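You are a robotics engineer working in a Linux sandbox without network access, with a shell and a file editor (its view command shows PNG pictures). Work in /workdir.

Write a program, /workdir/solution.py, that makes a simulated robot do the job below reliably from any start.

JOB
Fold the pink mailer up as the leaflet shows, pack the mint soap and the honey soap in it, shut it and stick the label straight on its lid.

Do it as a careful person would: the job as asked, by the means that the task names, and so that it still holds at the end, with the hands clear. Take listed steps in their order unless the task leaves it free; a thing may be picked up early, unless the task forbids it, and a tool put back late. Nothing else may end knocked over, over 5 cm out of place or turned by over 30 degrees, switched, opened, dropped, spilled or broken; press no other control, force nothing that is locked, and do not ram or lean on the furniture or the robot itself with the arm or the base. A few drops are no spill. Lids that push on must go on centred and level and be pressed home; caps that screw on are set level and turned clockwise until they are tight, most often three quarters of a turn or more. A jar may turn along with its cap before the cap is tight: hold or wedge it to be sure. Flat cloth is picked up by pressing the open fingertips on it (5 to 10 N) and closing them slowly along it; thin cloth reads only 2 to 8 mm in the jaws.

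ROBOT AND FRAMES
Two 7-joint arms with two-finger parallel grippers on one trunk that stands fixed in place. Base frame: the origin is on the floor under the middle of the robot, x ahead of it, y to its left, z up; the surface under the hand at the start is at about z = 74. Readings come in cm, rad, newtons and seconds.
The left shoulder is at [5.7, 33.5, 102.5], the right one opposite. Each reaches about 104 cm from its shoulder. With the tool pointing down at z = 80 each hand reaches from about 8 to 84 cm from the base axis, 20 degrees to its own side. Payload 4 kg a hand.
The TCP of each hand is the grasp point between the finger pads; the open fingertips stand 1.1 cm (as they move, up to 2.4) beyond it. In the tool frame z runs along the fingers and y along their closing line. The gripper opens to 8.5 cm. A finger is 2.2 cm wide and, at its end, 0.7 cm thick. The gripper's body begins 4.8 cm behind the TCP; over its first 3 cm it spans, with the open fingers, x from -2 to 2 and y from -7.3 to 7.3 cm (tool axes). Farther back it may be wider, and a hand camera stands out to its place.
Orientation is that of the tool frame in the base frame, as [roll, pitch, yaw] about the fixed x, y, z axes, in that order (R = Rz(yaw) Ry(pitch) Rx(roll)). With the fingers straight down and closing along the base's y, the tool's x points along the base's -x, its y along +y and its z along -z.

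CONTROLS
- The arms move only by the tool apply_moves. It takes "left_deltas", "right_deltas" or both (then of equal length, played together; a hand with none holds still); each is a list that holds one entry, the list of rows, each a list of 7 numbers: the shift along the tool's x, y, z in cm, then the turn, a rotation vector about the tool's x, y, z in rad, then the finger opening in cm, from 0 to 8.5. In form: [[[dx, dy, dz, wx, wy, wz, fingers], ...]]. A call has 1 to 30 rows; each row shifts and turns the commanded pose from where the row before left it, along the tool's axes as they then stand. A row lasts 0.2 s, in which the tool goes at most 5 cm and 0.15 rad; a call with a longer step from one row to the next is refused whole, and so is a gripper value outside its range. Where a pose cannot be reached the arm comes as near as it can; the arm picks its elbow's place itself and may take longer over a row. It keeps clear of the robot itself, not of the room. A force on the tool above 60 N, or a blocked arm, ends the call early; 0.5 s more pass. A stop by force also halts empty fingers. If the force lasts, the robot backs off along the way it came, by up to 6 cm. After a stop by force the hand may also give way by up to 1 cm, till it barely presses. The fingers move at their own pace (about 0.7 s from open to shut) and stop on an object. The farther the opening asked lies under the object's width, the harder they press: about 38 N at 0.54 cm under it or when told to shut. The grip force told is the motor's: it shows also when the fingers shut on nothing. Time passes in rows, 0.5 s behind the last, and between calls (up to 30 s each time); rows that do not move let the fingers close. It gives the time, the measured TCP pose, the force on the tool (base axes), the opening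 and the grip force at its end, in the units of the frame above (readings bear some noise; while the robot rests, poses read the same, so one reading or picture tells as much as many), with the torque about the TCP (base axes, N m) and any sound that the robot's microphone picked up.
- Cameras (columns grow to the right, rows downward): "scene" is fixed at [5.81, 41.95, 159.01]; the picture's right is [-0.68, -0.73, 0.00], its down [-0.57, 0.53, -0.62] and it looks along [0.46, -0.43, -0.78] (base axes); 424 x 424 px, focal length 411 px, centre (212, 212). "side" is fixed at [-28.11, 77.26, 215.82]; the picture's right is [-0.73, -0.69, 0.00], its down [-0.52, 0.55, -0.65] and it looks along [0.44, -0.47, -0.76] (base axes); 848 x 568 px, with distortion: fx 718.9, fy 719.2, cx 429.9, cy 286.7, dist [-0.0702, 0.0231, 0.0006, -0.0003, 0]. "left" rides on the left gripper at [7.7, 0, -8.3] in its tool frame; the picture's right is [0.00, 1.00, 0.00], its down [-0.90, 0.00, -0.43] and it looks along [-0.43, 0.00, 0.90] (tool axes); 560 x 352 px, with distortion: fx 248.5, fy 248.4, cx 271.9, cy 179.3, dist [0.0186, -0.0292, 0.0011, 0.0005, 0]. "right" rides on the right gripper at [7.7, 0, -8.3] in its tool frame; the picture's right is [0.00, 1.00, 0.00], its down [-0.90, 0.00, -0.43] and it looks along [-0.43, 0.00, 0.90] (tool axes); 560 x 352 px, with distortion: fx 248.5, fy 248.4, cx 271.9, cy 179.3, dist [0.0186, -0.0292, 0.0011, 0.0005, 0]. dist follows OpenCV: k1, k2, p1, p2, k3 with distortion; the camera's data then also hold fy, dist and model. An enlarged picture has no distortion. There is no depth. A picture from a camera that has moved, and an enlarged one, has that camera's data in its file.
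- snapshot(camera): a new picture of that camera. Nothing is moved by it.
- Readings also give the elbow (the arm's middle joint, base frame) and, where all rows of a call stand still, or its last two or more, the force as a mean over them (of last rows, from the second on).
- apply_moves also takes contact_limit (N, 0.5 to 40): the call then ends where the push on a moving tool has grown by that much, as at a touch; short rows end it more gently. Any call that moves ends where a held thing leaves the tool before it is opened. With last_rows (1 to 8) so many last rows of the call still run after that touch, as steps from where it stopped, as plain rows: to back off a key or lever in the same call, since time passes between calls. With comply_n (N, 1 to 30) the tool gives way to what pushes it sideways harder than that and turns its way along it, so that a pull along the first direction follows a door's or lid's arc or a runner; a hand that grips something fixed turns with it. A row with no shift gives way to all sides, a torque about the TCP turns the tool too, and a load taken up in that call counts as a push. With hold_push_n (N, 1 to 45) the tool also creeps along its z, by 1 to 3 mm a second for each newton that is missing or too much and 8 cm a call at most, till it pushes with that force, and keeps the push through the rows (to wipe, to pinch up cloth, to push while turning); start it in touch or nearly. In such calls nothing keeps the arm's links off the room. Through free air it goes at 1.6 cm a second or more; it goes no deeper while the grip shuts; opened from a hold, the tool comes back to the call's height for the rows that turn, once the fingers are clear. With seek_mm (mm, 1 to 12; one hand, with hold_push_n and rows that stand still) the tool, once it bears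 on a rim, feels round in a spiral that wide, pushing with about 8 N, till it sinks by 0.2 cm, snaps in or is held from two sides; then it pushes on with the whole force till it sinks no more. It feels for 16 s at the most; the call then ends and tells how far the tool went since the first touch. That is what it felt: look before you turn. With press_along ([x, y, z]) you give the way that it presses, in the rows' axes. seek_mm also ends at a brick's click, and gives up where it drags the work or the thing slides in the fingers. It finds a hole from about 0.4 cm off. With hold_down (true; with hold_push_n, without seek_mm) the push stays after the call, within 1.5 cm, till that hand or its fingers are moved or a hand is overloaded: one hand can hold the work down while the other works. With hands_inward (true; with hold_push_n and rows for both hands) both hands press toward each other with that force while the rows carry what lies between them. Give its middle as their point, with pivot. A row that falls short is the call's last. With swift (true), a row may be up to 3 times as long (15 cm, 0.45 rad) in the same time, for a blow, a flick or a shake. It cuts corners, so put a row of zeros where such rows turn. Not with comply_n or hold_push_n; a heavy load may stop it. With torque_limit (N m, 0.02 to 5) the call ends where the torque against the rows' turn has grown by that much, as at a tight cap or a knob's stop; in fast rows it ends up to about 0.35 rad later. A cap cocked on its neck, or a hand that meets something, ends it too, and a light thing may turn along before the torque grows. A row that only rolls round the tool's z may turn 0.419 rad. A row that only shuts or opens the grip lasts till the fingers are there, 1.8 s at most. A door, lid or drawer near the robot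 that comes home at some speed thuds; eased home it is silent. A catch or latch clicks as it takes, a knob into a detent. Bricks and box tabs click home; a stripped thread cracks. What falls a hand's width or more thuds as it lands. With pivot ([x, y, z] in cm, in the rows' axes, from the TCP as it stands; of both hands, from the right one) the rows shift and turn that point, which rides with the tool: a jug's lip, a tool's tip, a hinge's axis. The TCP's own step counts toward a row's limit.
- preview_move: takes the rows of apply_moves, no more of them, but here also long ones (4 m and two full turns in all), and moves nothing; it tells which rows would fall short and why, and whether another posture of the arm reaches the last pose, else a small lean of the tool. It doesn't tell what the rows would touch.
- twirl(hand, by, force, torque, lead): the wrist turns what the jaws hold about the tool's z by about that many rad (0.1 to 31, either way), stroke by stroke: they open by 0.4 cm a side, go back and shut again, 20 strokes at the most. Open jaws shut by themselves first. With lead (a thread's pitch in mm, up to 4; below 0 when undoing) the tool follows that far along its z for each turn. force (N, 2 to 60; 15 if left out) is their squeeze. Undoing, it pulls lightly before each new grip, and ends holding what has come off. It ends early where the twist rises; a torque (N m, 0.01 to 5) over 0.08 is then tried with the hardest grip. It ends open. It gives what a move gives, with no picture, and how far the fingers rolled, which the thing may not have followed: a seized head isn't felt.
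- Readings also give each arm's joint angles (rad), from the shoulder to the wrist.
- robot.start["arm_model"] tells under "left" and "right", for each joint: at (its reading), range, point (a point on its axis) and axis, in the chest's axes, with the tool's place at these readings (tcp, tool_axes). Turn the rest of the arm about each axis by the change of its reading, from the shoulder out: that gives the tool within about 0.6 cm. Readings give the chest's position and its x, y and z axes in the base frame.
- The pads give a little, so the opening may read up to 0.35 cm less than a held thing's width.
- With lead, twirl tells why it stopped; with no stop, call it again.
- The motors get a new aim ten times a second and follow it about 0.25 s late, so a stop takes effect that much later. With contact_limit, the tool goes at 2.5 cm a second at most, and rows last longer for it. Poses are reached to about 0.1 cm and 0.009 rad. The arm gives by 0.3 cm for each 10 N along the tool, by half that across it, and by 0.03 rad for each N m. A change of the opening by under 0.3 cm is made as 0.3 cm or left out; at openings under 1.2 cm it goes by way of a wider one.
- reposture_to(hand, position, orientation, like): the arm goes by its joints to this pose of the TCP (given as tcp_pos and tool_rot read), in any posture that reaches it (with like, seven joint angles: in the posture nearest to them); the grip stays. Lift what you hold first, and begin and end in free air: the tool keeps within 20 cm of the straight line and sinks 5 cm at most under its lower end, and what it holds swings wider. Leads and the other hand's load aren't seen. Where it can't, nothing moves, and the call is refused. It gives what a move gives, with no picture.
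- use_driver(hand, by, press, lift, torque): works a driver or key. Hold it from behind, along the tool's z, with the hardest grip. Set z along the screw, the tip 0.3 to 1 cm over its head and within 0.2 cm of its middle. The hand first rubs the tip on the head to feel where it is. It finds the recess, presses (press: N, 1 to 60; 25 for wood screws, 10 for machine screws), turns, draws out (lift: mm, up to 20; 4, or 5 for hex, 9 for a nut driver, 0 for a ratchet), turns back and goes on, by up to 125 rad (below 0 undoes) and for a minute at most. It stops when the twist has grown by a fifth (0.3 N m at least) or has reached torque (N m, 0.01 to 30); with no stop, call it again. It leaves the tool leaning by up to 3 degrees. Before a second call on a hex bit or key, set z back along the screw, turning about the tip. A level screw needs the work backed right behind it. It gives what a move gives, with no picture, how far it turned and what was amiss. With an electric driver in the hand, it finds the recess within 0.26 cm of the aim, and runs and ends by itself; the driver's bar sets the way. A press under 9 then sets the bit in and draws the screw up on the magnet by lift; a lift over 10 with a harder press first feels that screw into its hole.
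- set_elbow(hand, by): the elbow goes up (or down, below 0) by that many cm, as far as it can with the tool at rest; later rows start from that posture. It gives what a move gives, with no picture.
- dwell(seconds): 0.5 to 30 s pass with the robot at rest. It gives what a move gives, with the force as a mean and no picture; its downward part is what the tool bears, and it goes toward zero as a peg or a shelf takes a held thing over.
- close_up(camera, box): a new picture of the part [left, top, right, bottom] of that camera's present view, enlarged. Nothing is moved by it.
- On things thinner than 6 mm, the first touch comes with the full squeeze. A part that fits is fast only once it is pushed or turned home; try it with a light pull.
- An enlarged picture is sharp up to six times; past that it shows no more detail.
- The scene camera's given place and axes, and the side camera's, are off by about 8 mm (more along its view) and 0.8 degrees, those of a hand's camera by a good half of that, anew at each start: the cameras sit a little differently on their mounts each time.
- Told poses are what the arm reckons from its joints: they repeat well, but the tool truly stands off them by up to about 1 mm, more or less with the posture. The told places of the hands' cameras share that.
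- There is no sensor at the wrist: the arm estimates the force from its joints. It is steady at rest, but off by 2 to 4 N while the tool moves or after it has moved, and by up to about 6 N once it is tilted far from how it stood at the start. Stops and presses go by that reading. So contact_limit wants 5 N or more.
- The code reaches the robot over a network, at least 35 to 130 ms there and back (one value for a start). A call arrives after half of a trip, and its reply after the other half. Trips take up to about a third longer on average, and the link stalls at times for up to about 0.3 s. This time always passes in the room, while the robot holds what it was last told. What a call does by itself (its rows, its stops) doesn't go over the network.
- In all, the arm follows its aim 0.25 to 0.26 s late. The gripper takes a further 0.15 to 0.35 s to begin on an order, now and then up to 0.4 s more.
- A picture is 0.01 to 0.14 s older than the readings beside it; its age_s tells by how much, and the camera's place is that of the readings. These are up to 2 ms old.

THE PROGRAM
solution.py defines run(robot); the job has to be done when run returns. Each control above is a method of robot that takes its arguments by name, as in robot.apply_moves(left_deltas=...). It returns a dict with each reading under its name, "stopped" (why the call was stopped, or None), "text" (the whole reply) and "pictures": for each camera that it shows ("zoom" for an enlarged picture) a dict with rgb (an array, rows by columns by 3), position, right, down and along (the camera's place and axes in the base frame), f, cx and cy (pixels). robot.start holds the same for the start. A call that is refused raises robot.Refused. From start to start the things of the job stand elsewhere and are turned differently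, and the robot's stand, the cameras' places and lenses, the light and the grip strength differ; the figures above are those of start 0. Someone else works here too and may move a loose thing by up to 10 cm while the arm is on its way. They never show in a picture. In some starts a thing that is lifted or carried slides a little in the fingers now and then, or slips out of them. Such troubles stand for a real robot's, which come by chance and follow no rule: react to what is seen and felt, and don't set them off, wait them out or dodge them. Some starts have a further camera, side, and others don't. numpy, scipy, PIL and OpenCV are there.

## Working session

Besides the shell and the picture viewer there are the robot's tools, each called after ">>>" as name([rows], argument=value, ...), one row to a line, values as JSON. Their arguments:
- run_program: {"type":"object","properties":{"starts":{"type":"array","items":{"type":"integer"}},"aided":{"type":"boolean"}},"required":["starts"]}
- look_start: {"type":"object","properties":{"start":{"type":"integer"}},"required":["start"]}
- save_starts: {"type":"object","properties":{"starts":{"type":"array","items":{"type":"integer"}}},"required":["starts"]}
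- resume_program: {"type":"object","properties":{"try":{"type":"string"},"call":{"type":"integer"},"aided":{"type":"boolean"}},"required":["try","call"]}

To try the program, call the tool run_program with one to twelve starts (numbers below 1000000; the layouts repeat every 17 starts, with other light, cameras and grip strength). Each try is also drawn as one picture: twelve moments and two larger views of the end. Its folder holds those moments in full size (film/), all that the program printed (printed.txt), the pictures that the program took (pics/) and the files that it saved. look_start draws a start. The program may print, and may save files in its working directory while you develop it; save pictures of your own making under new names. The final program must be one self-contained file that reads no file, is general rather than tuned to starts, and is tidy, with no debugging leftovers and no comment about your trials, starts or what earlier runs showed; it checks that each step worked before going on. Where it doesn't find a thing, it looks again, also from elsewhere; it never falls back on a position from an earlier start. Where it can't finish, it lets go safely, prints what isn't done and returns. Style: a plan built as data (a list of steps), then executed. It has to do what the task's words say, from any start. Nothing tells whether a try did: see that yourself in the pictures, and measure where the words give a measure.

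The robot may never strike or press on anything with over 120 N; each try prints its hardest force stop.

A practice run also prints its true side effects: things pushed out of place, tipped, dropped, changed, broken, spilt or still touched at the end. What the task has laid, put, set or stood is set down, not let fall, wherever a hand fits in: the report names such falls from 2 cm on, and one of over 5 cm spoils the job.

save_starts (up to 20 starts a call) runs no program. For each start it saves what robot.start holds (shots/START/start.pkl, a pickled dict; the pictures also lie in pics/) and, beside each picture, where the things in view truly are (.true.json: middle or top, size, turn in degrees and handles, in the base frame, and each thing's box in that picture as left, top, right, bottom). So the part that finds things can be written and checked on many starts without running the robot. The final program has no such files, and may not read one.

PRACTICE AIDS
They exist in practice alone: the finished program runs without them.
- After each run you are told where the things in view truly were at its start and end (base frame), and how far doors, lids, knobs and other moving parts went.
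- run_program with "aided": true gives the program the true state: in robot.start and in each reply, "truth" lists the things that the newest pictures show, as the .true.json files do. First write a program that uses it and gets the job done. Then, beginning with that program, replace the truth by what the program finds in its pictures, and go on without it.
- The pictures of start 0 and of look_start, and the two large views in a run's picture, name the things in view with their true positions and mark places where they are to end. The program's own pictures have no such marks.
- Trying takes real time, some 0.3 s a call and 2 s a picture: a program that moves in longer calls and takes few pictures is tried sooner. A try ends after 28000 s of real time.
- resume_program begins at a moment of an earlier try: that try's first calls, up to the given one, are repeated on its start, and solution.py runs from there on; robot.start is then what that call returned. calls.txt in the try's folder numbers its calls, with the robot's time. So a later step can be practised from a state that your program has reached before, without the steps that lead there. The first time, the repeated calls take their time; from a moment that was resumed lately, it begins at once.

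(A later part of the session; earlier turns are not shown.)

>>> run_program(starts=[108,109,110,111,112,113])

```text
start 108: the program ran to its end; ended at 829 s after 441 calls; force stops 0; side effects: none; picture: runs/064_start108/film.png
truly, at the start (base frame, cm): pink mailer middle [41.4, -3.6, 74.1], turned -86.0 degrees; mint soap middle [46.0, 29.6, 75.0], turned 86.0 degrees; pink mailer inside top [41.8, -3.6, 74.2], turned -86.0 degrees; honey soap middle [32.3, 27.3, 75.0], turned -114.0 degrees; label middle [57.8, -23.7, 81.5], turned -65.0 degrees; pink mailer right outer wall middle [42.1, -15.5, 74.1], turned to -0.0 degrees (shut 90.0, open 0.0); pink mailer right back ear middle [49.6, -14.1, 74.1], turned to 0.0 degrees (shut 90.0, open 0.0); pink mailer right wall top middle [42.3, -18.5, 74.1], turned to -0.0 degrees (shut 90.0, open 0.0); pink mailer right inner wall middle [42.5, -21.5, 74.1], turned to -0.0 degrees (shut 90.0, open 0.0); pink mailer right front ear middle [34.6, -15.0, 74.1], turned to -0.0 degrees (shut 90.0, open 0.0); pink mailer back wall middle [49.1, -3.1, 74.1], turned to -0.0 degrees (shut 90.0, open 0.0); pink mailer right lid wing middle [57.4, -12.9, 74.1], turned to 0.0 degrees (shut 90.0, open 0.0); pink mailer front wall middle [33.7, -4.1, 74.1], turned to 0.0 degrees (shut 90.0, open 0.0); label stand middle [60.9, -22.2, 77.7], turned -65.0 degrees; pink mailer lid middle [56.6, -2.6, 74.1], turned to -0.0 degrees (shut 90.0, open 0.0); pink mailer left inner wall middle [40.2, 14.3, 74.1], turned to -0.0 degrees (shut 90.0, open 0.0)
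truly, at the end (base frame, cm): pink mailer middle [48.2, 13.6, 74.1], turned -92.0 degrees; mint soap middle [48.8, 18.2, 75.2], turned -4.0 degrees; pink mailer inside top [48.6, 13.6, 74.2], turned -92.0 degrees; honey soap middle [48.3, 11.7, 75.2], turned -2.0 degrees; label middle [48.2, 11.5, 79.6], turned -94.0 degrees; pink mailer left wall top middle [48.5, 22.5, 79.7], turned to 89.4 degrees (shut 90.0, open 0.0); pink mailer right wall top middle [48.0, 4.8, 79.7], turned to 89.0 degrees (shut 90.0, open 0.0); pink mailer left outer wall middle [48.5, 22.7, 76.9], turned to 89.5 degrees (shut 90.0, open 0.0); pink mailer left lid wing middle [48.5, 21.9, 77.4], turned to 88.9 degrees (shut 90.0, open 0.0); label stand middle [60.9, -22.2, 77.7], turned -65.0 degrees; pink mailer right outer wall middle [48.0, 4.5, 76.9], turned to 89.5 degrees (shut 90.0, open 0.0); pink mailer right lid wing middle [48.0, 5.4, 77.4], turned to 88.9 degrees (shut 90.0, open 0.0); pink mailer left inner wall middle [48.5, 22.2, 77.0], turned to 89.8 degrees (shut 90.0, open 0.0); pink mailer left back ear middle [51.2, 22.4, 76.7], turned to 89.4 degrees (shut 90.0, open 0.0); pink mailer right back ear middle [50.7, 4.7, 76.7], turned to 89.4 degrees (shut 90.0, open 0.0); pink mailer right inner wall middle [48.0, 5.1, 77.0], turned to 90.3 degrees (shut 90.0, open 0.0)
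truly, parts that move: pink mailer right outer wall turns from 90 (shut) to 0 (open) degrees: -0 at the start, -0 to 90 on the way, 89.5 at the end; pink mailer right back ear turns from 90 (shut) to 0 (open) degrees: 0 at the start, -22.5 to 155.4 on the way, 89.4 at the end; pink mailer right wall top turns from 90 (shut) to 0 (open) degrees: -0 at the start, -0 to 102.1 on the way, 89 at the end; pink mailer right inner wall turns from 90 (shut) to 0 (open) degrees: -0 at the start, -0 to 106.5 on the way, 90.3 at the end; pink mailer right front ear turns from 90 (shut) to 0 (open) degrees: -0 at the start, -6.2 to 160.1 on the way, 89.4 at the end; pink mailer back wall turns from 90 (shut) to 0 (open) degrees: -0 at the start, -0 to 150.1 on the way, 91 at the end; pink mailer right lid wing turns from 90 (shut) to 0 (open) degrees: 0 at the start, 0 to 165.4 on the way, 88.9 at the end; pink mailer front wall turns from 90 (shut) to 0 (open) degrees: 0 at the start, 0 to 140.7 on the way, 89.4 at the end
The mailer is folded, packed, shut and labelled.

start 109: the program ran to its end; ended at 853 s after 435 calls; force stops 0; side effects: none; picture: runs/064_start109/film.png
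truly, at the start (base frame, cm): pink mailer middle [38.7, -14.5, 74.1], turned -127.0 degrees; mint soap middle [35.8, 31.9, 75.0], turned -43.0 degrees; pink mailer inside top [39.0, -14.7, 74.2], turned -127.0 degrees; honey soap middle [62.0, 18.3, 75.0], turned 121.0 degrees; label middle [43.6, -42.1, 81.5], turned -116.0 degrees; label stand middle [46.7, -43.7, 77.7], turned -116.0 degrees; pink mailer right lid wing middle [44.8, -32.0, 74.1], turned to 0.0 degrees (shut 90.0, open 0.0); pink mailer tuck flap middle [56.7, -28.0, 74.1], turned to -0.0 degrees (shut 90.0, open 0.0); pink mailer lid middle [50.9, -23.6, 74.1], turned to -0.0 degrees (shut 90.0, open 0.0); pink mailer right back ear middle [38.1, -27.7, 74.1], turned to 0.0 degrees (shut 90.0, open 0.0); pink mailer back wall middle [44.8, -19.1, 74.1], turned to -0.0 degrees (shut 90.0, open 0.0); pink mailer left lid wing middle [57.2, -15.5, 74.1], turned to 0.0 degrees (shut 90.0, open 0.0); pink mailer left inner wall middle [49.4, -0.2, 74.1], turned to -0.0 degrees (shut 90.0, open 0.0); pink mailer left front ear middle [39.2, -1.2, 74.1], turned to -0.0 degrees (shut 90.0, open 0.0); pink mailer right outer wall middle [31.5, -24.0, 74.1], turned to -0.0 degrees (shut 90.0, open 0.0); pink mailer left wall top middle [47.6, -2.5, 74.1], turned to -0.0 degrees (shut 90.0, open 0.0)
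truly, at the end (base frame, cm): pink mailer middle [48.6, -3.3, 74.1], turned -95.0 degrees; mint soap middle [49.4, 1.2, 75.2], turned 173.0 degrees; pink mailer inside top [49.0, -3.4, 74.2], turned -95.0 degrees; honey soap middle [48.7, -5.4, 75.2], turned 175.0 degrees; label middle [48.3, -5.6, 79.6], turned -97.0 degrees; pink mailer left wall top middle [49.4, 5.5, 79.7], turned to 88.9 degrees (shut 90.0, open 0.0); pink mailer right wall top middle [47.8, -12.2, 79.7], turned to 88.3 degrees (shut 90.0, open 0.0); pink mailer left outer wall middle [49.4, 5.7, 76.9], turned to 89.5 degrees (shut 90.0, open 0.0); pink mailer left lid wing middle [49.4, 4.9, 77.4], turned to 89.0 degrees (shut 90.0, open 0.0); pink mailer right back ear middle [50.5, -12.4, 76.7], turned to 89.4 degrees (shut 90.0, open 0.0); pink mailer right outer wall middle [47.8, -12.4, 76.9], turned to 89.5 degrees (shut 90.0, open 0.0); pink mailer right lid wing middle [47.9, -11.6, 77.4], turned to 89.0 degrees (shut 90.0, open 0.0); pink mailer left inner wall middle [49.4, 5.2, 77.0], turned to 90.4 degrees (shut 90.0, open 0.0); pink mailer left back ear middle [52.1, 5.2, 76.7], turned to 89.4 degrees (shut 90.0, open 0.0); pink mailer right inner wall middle [47.8, -11.9, 77.0], turned to 91.0 degrees (shut 90.0, open 0.0); pink mailer left front ear middle [46.6, 5.7, 76.8], turned to 89.4 degrees (shut 90.0, open 0.0)
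truly, parts that move: pink mailer right lid wing turns from 90 (shut) to 0 (open) degrees: 0 at the start, 0 to 164.8 on the way, 89 at the end; pink mailer tuck flap turns from 90 (shut) to 0 (open) degrees: -0 at the start, -0 to 111.6 on the way, 88 at the end; pink mailer lid turns from 90 (shut) to 0 (open) degrees: -0 at the start, -2.1 to 91.5 on the way, 91.5 at the end; pink mailer right back ear turns from 90 (shut) to 0 (open) degrees: 0 at the start, -22.6 to 156.8 on the way, 89.4 at the end; pink mailer back wall turns from 90 (shut) to 0 (open) degrees: -0 at the start, -0 to 150.1 on the way, 91 at the end; pink mailer left lid wing turns from 90 (shut) to 0 (open) degrees: 0 at the start, -0.5 to 164.9 on the way, 89 at the end; pink mailer left inner wall turns from 90 (shut) to 0 (open) degrees: -0 at the start, -0 to 106 on the way, 90.4 at the end; pink mailer left front ear turns from 90 (shut) to 0 (open) degrees: -0 at the start, -4 to 162.6 on the way, 89.4 at the end
pack the honey soap: the honey soap is not in the hand
The mailer is folded, packed, shut and labelled.

start 110: the program ran to its end; ended at 778 s after 430 calls; force stops 0; side effects: none; picture: runs/064_start110/film.png
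truly, at the start (base frame, cm): pink mailer middle [40.3, 3.2, 74.1], turned -92.0 degrees; mint soap middle [58.4, 30.7, 75.0], turned -158.0 degrees; pink mailer inside top [40.7, 3.2, 74.2], turned -92.0 degrees; honey soap middle [47.1, 41.4, 75.0], turned -120.0 degrees; label middle [51.1, -24.7, 81.5], turned -98.0 degrees; pink mailer left inner wall middle [40.9, 21.1, 74.1], turned to -0.0 degrees (shut 90.0, open 0.0); pink mailer left wall top middle [40.8, 18.1, 74.1], turned to -0.0 degrees (shut 90.0, open 0.0); pink mailer right outer wall middle [39.9, -8.7, 74.1], turned to -0.0 degrees (shut 90.0, open 0.0); pink mailer left back ear middle [48.2, 13.9, 74.1], turned to 0.0 degrees (shut 90.0, open 0.0); pink mailer right front ear middle [32.4, -7.5, 74.1], turned to -0.0 degrees (shut 90.0, open 0.0); pink mailer left outer wall middle [40.7, 15.1, 74.1], turned to -0.0 degrees (shut 90.0, open 0.0); pink mailer right wall top middle [39.8, -11.7, 74.1], turned to -0.0 degrees (shut 90.0, open 0.0); pink mailer front wall middle [32.6, 3.4, 74.1], turned to 0.0 degrees (shut 90.0, open 0.0); pink mailer right inner wall middle [39.7, -14.7, 74.1], turned to -0.0 degrees (shut 90.0, open 0.0); pink mailer right back ear middle [47.5, -8.0, 74.1], turned to 0.0 degrees (shut 90.0, open 0.0); pink mailer left lid wing middle [56.0, 13.0, 74.1], turned to 0.0 degrees (shut 90.0, open 0.0)
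truly, at the end (base frame, cm): pink mailer middle [48.3, 11.0, 74.1], turned -91.0 degrees; mint soap middle [48.7, 15.8, 75.2], turned 175.0 degrees; pink mailer inside top [48.7, 11.0, 74.2], turned -91.0 degrees; honey soap middle [48.3, 9.1, 75.2], turned 179.0 degrees; label middle [48.1, 8.7, 79.6], turned -92.0 degrees; pink mailer left wall top middle [48.5, 19.9, 79.7], turned to 87.8 degrees (shut 90.0, open 0.0); pink mailer right wall top middle [48.2, 2.1, 79.7], turned to 88.5 degrees (shut 90.0, open 0.0); label stand middle [54.6, -25.2, 77.7], turned -98.0 degrees; pink mailer left outer wall middle [48.5, 20.1, 76.9], turned to 89.5 degrees (shut 90.0, open 0.0); pink mailer left lid wing middle [48.5, 19.3, 77.4], turned to 89.0 degrees (shut 90.0, open 0.0); pink mailer right outer wall middle [48.2, 1.9, 76.9], turned to 89.5 degrees (shut 90.0, open 0.0); pink mailer right lid wing middle [48.2, 2.7, 77.4], turned to 89.0 degrees (shut 90.0, open 0.0); pink mailer right back ear middle [50.9, 2.1, 76.7], turned to 89.4 degrees (shut 90.0, open 0.0); pink mailer left back ear middle [51.2, 19.8, 76.7], turned to 89.4 degrees (shut 90.0, open 0.0); pink mailer left inner wall middle [48.5, 19.6, 77.0], turned to 91.5 degrees (shut 90.0, open 0.0); pink mailer right inner wall middle [48.2, 2.4, 77.0], turned to 90.7 degrees (shut 90.0, open 0.0)
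truly, parts that move: pink mailer left inner wall turns from 90 (shut) to 0 (open) degrees: -0 at the start, -0 to 107.3 on the way, 91.5 at the end; pink mailer left wall top turns from 90 (shut) to 0 (open) degrees: -0 at the start, -0 to 100.6 on the way, 87.8 at the end; pink mailer right outer wall turns from 90 (shut) to 0 (open) degrees: -0 at the start, -0 to 90.1 on the way, 89.5 at the end; pink mailer left back ear turns from 90 (shut) to 0 (open) degrees: 0 at the start, -22.4 to 153.9 on the way, 89.4 at the end; pink mailer right front ear turns from 90 (shut) to 0 (open) degrees: -0 at the start, -6.8 to 160.5 on the way, 89.4 at the end; pink mailer left outer wall turns from 90 (shut) to 0 (open) degrees: -0 at the start, -0.1 to 90.1 on the way, 89.5 at the end; pink mailer right wall top turns from 90 (shut) to 0 (open) degrees: -0 at the start, -0 to 102.2 on the way, 88.5 at the end; pink mailer front wall turns from 90 (shut) to 0 (open) degrees: 0 at the start, 0 to 141 on the way, 89.4 at the end
The mailer is folded, packed, shut and labelled.

start 111: the program ran to its end; ended at 868 s after 461 calls; force stops 0; side effects: none; picture: runs/064_start111/film.png
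truly, at the start (base frame, cm): pink mailer middle [43.5, -0.4, 74.1], turned -150.0 degrees; mint soap middle [48.1, 23.7, 75.0], turned -151.0 degrees; pink mailer inside top [43.7, -0.7, 74.2], turned -150.0 degrees; honey soap middle [37.5, 18.0, 75.0], turned 16.0 degrees; label middle [40.8, -40.8, 81.5], turned -72.0 degrees; pink mailer left front ear middle [49.3, 11.6, 74.1], turned to -0.0 degrees (shut 90.0, open 0.0); pink mailer left wall top middle [56.5, 7.0, 74.1], turned to -0.0 degrees (shut 90.0, open 0.0); pink mailer left inner wall middle [59.1, 8.5, 74.1], turned to -0.0 degrees (shut 90.0, open 0.0); pink mailer left outer wall middle [53.9, 5.5, 74.1], turned to -0.0 degrees (shut 90.0, open 0.0); pink mailer front wall middle [39.7, 6.3, 74.1], turned to 0.0 degrees (shut 90.0, open 0.0); pink mailer left back ear middle [56.8, -1.5, 74.1], turned to 0.0 degrees (shut 90.0, open 0.0); pink mailer right lid wing middle [42.1, -18.9, 74.1], turned to 0.0 degrees (shut 90.0, open 0.0); pink mailer right back ear middle [37.7, -12.3, 74.1], turned to 0.0 degrees (shut 90.0, open 0.0); pink mailer lid middle [51.1, -13.7, 74.1], turned to -0.0 degrees (shut 90.0, open 0.0); pink mailer back wall middle [47.3, -7.1, 74.1], turned to -0.0 degrees (shut 90.0, open 0.0); pink mailer tuck flap middle [54.7, -20.0, 74.1], turned to -0.0 degrees (shut 90.0, open 0.0)
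truly, at the end (base frame, cm): pink mailer middle [48.4, -3.2, 74.1], turned -91.0 degrees; mint soap middle [48.7, 1.4, 75.2], turned 176.0 degrees; pink mailer inside top [48.8, -3.2, 74.2], turned -91.0 degrees; honey soap middle [48.5, -5.1, 75.2], turned 179.0 degrees; label middle [48.2, -5.4, 79.6], turned -93.0 degrees; pink mailer left wall top middle [48.6, 5.7, 79.7], turned to 88.1 degrees (shut 90.0, open 0.0); pink mailer right wall top middle [48.2, -12.1, 79.7], turned to 88.2 degrees (shut 90.0, open 0.0); pink mailer left outer wall middle [48.7, 5.9, 76.9], turned to 89.5 degrees (shut 90.0, open 0.0); pink mailer left lid wing middle [48.6, 5.1, 77.4], turned to 89.0 degrees (shut 90.0, open 0.0); pink mailer right outer wall middle [48.2, -12.3, 76.9], turned to 89.5 degrees (shut 90.0, open 0.0); pink mailer right lid wing middle [48.2, -11.5, 77.4], turned to 89.0 degrees (shut 90.0, open 0.0); label stand middle [44.2, -39.7, 77.7], turned -72.0 degrees; pink mailer right back ear middle [50.9, -12.1, 76.7], turned to 89.4 degrees (shut 90.0, open 0.0); pink mailer left back ear middle [51.4, 5.6, 76.7], turned to 89.4 degrees (shut 90.0, open 0.0); pink mailer left inner wall middle [48.6, 5.4, 77.0], turned to 91.1 degrees (shut 90.0, open 0.0); pink mailer right inner wall middle [48.2, -11.8, 77.0], turned to 91.0 degrees (shut 90.0, open 0.0)
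truly, parts that move: pink mailer left front ear turns from 90 (shut) to 0 (open) degrees: -0 at the start, -2.7 to 160.7 on the way, 89.4 at the end; pink mailer left wall top turns from 90 (shut) to 0 (open) degrees: -0 at the start, -0 to 102.8 on the way, 88.1 at the end; pink mailer left inner wall turns from 90 (shut) to 0 (open) degrees: -0 at the start, -0 to 107.2 on the way, 91.1 at the end; pink mailer left outer wall turns from 90 (shut) to 0 (open) degrees: -0 at the start, -0.1 to 90.3 on the way, 89.5 at the end; pink mailer front wall turns from 90 (shut) to 0 (open) degrees: 0 at the start, 0 to 138.7 on the way, 89.4 at the end; pink mailer left back ear turns from 90 (shut) to 0 (open) degrees: 0 at the start, -24.8 to 154.6 on the way, 89.4 at the end; pink mailer right lid wing turns from 90 (shut) to 0 (open) degrees: 0 at the start, 0 to 168 on the way, 89 at the end; pink mailer right back ear turns from 90 (shut) to 0 (open) degrees: 0 at the start, -24.8 to 158.3 on the way, 89.4 at the end
The mailer is folded, packed, shut and labelled.

start 112: the program ran to its end; ended at 919 s after 470 calls; force stops 0; side effects: none; picture: runs/064_start112/film.png
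truly, at the start (base frame, cm): pink mailer middle [45.1, -16.1, 74.1], turned -133.0 degrees; mint soap middle [41.3, 14.2, 75.0], turned -117.0 degrees; pink mailer inside top [45.4, -16.3, 74.2], turned -133.0 degrees; honey soap middle [67.9, 13.5, 75.0], turned -68.0 degrees; label middle [51.1, -43.5, 81.5], turned -118.0 degrees; label stand middle [54.2, -45.1, 77.7], turned -118.0 degrees; pink mailer right lid wing middle [49.2, -34.1, 74.1], turned to 0.0 degrees (shut 90.0, open 0.0); pink mailer tuck flap middle [61.5, -31.6, 74.1], turned to -0.0 degrees (shut 90.0, open 0.0); pink mailer left front ear middle [47.2, -2.9, 74.1], turned to -0.0 degrees (shut 90.0, open 0.0); pink mailer left inner wall middle [57.4, -3.1, 74.1], turned to -0.0 degrees (shut 90.0, open 0.0); pink mailer lid middle [56.2, -26.6, 74.1], turned to -0.0 degrees (shut 90.0, open 0.0); pink mailer left wall top middle [55.4, -5.2, 74.1], turned to -0.0 degrees (shut 90.0, open 0.0); pink mailer right back ear middle [43.1, -29.2, 74.1], turned to 0.0 degrees (shut 90.0, open 0.0); pink mailer left outer wall middle [53.3, -7.4, 74.1], turned to -0.0 degrees (shut 90.0, open 0.0); pink mailer back wall middle [50.7, -21.4, 74.1], turned to -0.0 degrees (shut 90.0, open 0.0); pink mailer left lid wing middle [63.4, -19.1, 74.1], turned to 0.0 degrees (shut 90.0, open 0.0)
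truly, at the end (base frame, cm): pink mailer middle [48.9, -3.2, 74.1], turned -90.0 degrees; mint soap middle [49.4, 1.3, 75.2], turned 177.0 degrees; pink mailer inside top [49.3, -3.2, 74.2], turned -90.0 degrees; honey soap middle [49.1, -5.3, 75.2], turned 0.0 degrees; label middle [48.7, -5.3, 79.6], turned -92.0 degrees; pink mailer left wall top middle [49.0, 5.7, 79.7], turned to 88.2 degrees (shut 90.0, open 0.0); pink mailer right wall top middle [48.9, -12.1, 79.7], turned to 88.1 degrees (shut 90.0, open 0.0); pink mailer left outer wall middle [49.0, 5.9, 76.9], turned to 89.5 degrees (shut 90.0, open 0.0); pink mailer left lid wing middle [49.0, 5.1, 77.4], turned to 89.0 degrees (shut 90.0, open 0.0); pink mailer right outer wall middle [48.9, -12.3, 76.9], turned to 89.5 degrees (shut 90.0, open 0.0); pink mailer right lid wing middle [48.9, -11.5, 77.4], turned to 89.0 degrees (shut 90.0, open 0.0); pink mailer left back ear middle [51.7, 5.7, 76.7], turned to 89.4 degrees (shut 90.0, open 0.0); pink mailer left inner wall middle [49.0, 5.4, 77.0], turned to 91.1 degrees (shut 90.0, open 0.0); pink mailer right back ear middle [51.6, -12.1, 76.7], turned to 89.4 degrees (shut 90.0, open 0.0); pink mailer right inner wall middle [48.9, -11.8, 77.0], turned to 91.2 degrees (shut 90.0, open 0.0); pink mailer left front ear middle [46.2, 5.7, 76.7], turned to 89.4 degrees (shut 90.0, open 0.0)
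truly, parts that move: pink mailer right lid wing turns from 90 (shut) to 0 (open) degrees: 0 at the start, 0 to 164.8 on the way, 89 at the end; pink mailer tuck flap turns from 90 (shut) to 0 (open) degrees: -0 at the start, -0 to 112.8 on the way, 88 at the end; pink mailer left front ear turns from 90 (shut) to 0 (open) degrees: -0 at the start, -5.8 to 160.2 on the way, 89.4 at the end; pink mailer left inner wall turns from 90 (shut) to 0 (open) degrees: -0 at the start, -0 to 106 on the way, 91.1 at the end; pink mailer lid turns from 90 (shut) to 0 (open) degrees: -0 at the start, -2.7 to 91.5 on the way, 91.5 at the end; pink mailer left wall top turns from 90 (shut) to 0 (open) degrees: -0 at the start, -0 to 101.2 on the way, 88.2 at the end; pink mailer right back ear turns from 90 (shut) to 0 (open) degrees: 0 at the start, -22.9 to 155.1 on the way, 89.4 at the end; pink mailer left outer wall turns from 90 (shut) to 0 (open) degrees: -0 at the start, -0.1 to 89.7 on the way, 89.5 at the end
move the mint soap out of the way: the mint soap has moved
The mailer is folded, packed, shut and labelled.

start 113: the program ran to its end; ended at 982 s after 492 calls; force stops 0; side effects: none; picture: runs/064_start113/film.png
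truly, at the start (base frame, cm): pink mailer middle [39.3, 5.1, 74.1], turned -171.0 degrees; mint soap middle [46.4, 37.5, 75.0], turned 132.0 degrees; pink mailer inside top [39.3, 4.7, 74.2], turned -171.0 degrees; honey soap middle [34.1, 30.2, 75.0], turned -157.0 degrees; label middle [29.7, -28.9, 81.5], turned -70.0 degrees; pink mailer lid middle [41.7, -9.9, 74.1], turned to -0.0 degrees (shut 90.0, open 0.0); pink mailer back wall middle [40.5, -2.5, 74.1], turned to -0.0 degrees (shut 90.0, open 0.0); pink mailer left lid wing middle [51.9, -8.4, 74.1], turned to 0.0 degrees (shut 90.0, open 0.0); pink mailer left back ear middle [51.3, -0.5, 74.1], turned to 0.0 degrees (shut 90.0, open 0.0); pink mailer tuck flap middle [42.9, -17.1, 74.1], turned to -0.0 degrees (shut 90.0, open 0.0); pink mailer left outer wall middle [51.0, 7.1, 74.1], turned to -0.0 degrees (shut 90.0, open 0.0); pink mailer right lid wing middle [31.6, -11.7, 74.1], turned to 0.0 degrees (shut 90.0, open 0.0); pink mailer right back ear middle [29.7, -4.1, 74.1], turned to 0.0 degrees (shut 90.0, open 0.0); pink mailer left wall top middle [54.0, 7.6, 74.1], turned to -0.0 degrees (shut 90.0, open 0.0); pink mailer left inner wall middle [56.9, 8.0, 74.1], turned to -0.0 degrees (shut 90.0, open 0.0); mailer leaflet middle [71.0, 5.6, 87.3], turned -88.0 degrees
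truly, at the end (base frame, cm): pink mailer middle [48.5, 7.9, 74.1], turned -91.0 degrees; mint soap middle [49.2, 12.4, 75.2], turned 176.0 degrees; pink mailer inside top [48.9, 7.9, 74.2], turned -91.0 degrees; honey soap middle [48.8, 5.8, 75.2], turned -1.0 degrees; label middle [48.4, 5.8, 79.6], turned -89.0 degrees; pink mailer right wall top middle [48.3, -0.9, 79.7], turned to 88.9 degrees (shut 90.0, open 0.0); pink mailer left wall top middle [48.7, 16.8, 79.7], turned to 88.6 degrees (shut 90.0, open 0.0); pink mailer right lid wing middle [48.4, -0.3, 77.4], turned to 88.9 degrees (shut 90.0, open 0.0); pink mailer right outer wall middle [48.3, -1.2, 76.9], turned to 89.5 degrees (shut 90.0, open 0.0); pink mailer left outer wall middle [48.7, 17.0, 76.9], turned to 89.5 degrees (shut 90.0, open 0.0); pink mailer left lid wing middle [48.7, 16.2, 77.4], turned to 89.0 degrees (shut 90.0, open 0.0); pink mailer right inner wall middle [48.3, -0.6, 77.0], turned to 90.3 degrees (shut 90.0, open 0.0); pink mailer left back ear middle [51.5, 16.7, 76.7], turned to 89.4 degrees (shut 90.0, open 0.0); pink mailer left inner wall middle [48.7, 16.5, 77.0], turned to 90.7 degrees (shut 90.0, open 0.0); pink mailer left front ear middle [45.9, 16.9, 76.7], turned to 89.4 degrees (shut 90.0, open 0.0); pink mailer right front ear middle [45.5, -0.9, 76.7], turned to 89.4 degrees (shut 90.0, open 0.0)
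truly, parts that move: pink mailer lid turns from 90 (shut) to 0 (open) degrees: -0 at the start, -2.9 to 91.5 on the way, 91.5 at the end; pink mailer back wall turns from 90 (shut) to 0 (open) degrees: -0 at the start, -0.1 to 150.6 on the way, 91 at the end; pink mailer left lid wing turns from 90 (shut) to 0 (open) degrees: 0 at the start, -0.5 to 166.4 on the way, 89 at the end; pink mailer left back ear turns from 90 (shut) to 0 (open) degrees: 0 at the start, -24.1 to 155.5 on the way, 89.4 at the end; pink mailer tuck flap turns from 90 (shut) to 0 (open) degrees: -0 at the start, -0 to 111.4 on the way, 88 at the end; pink mailer left outer wall turns from 90 (shut) to 0 (open) degrees: -0 at the start, -0.1 to 90 on the way, 89.5 at the end; pink mailer right lid wing turns from 90 (shut) to 0 (open) degrees: 0 at the start, 0 to 165.8 on the way, 88.9 at the end; pink mailer right back ear turns from 90 (shut) to 0 (open) degrees: 0 at the start, -24.1 to 156.1 on the way, 89.4 at the end
The mailer is folded, packed, shut and labelled.
```

```bash
cd /workdir && md5sum solution.py; ls runs/064_start109 runs/064_start109/film; python3 -c "
from PIL import Image
im=Image.open('runs/064_start109/film.png'); print(im.size)"
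```

```text
3693289d93216b75961df11b9dd484b3  solution.py
runs/064_start109:
calls.txt
film
film.png
pics
printed.txt
solution.py

runs/064_start109/film:
00_0s.png
01_49s.png
02_88s.png
03_113s.png
04_148s.png
05_196s.png
06_279s.png
07_350s.png
08_435s.png
09_544s.png
10_746s.png
11_853s.png
(1280, 1000)
```

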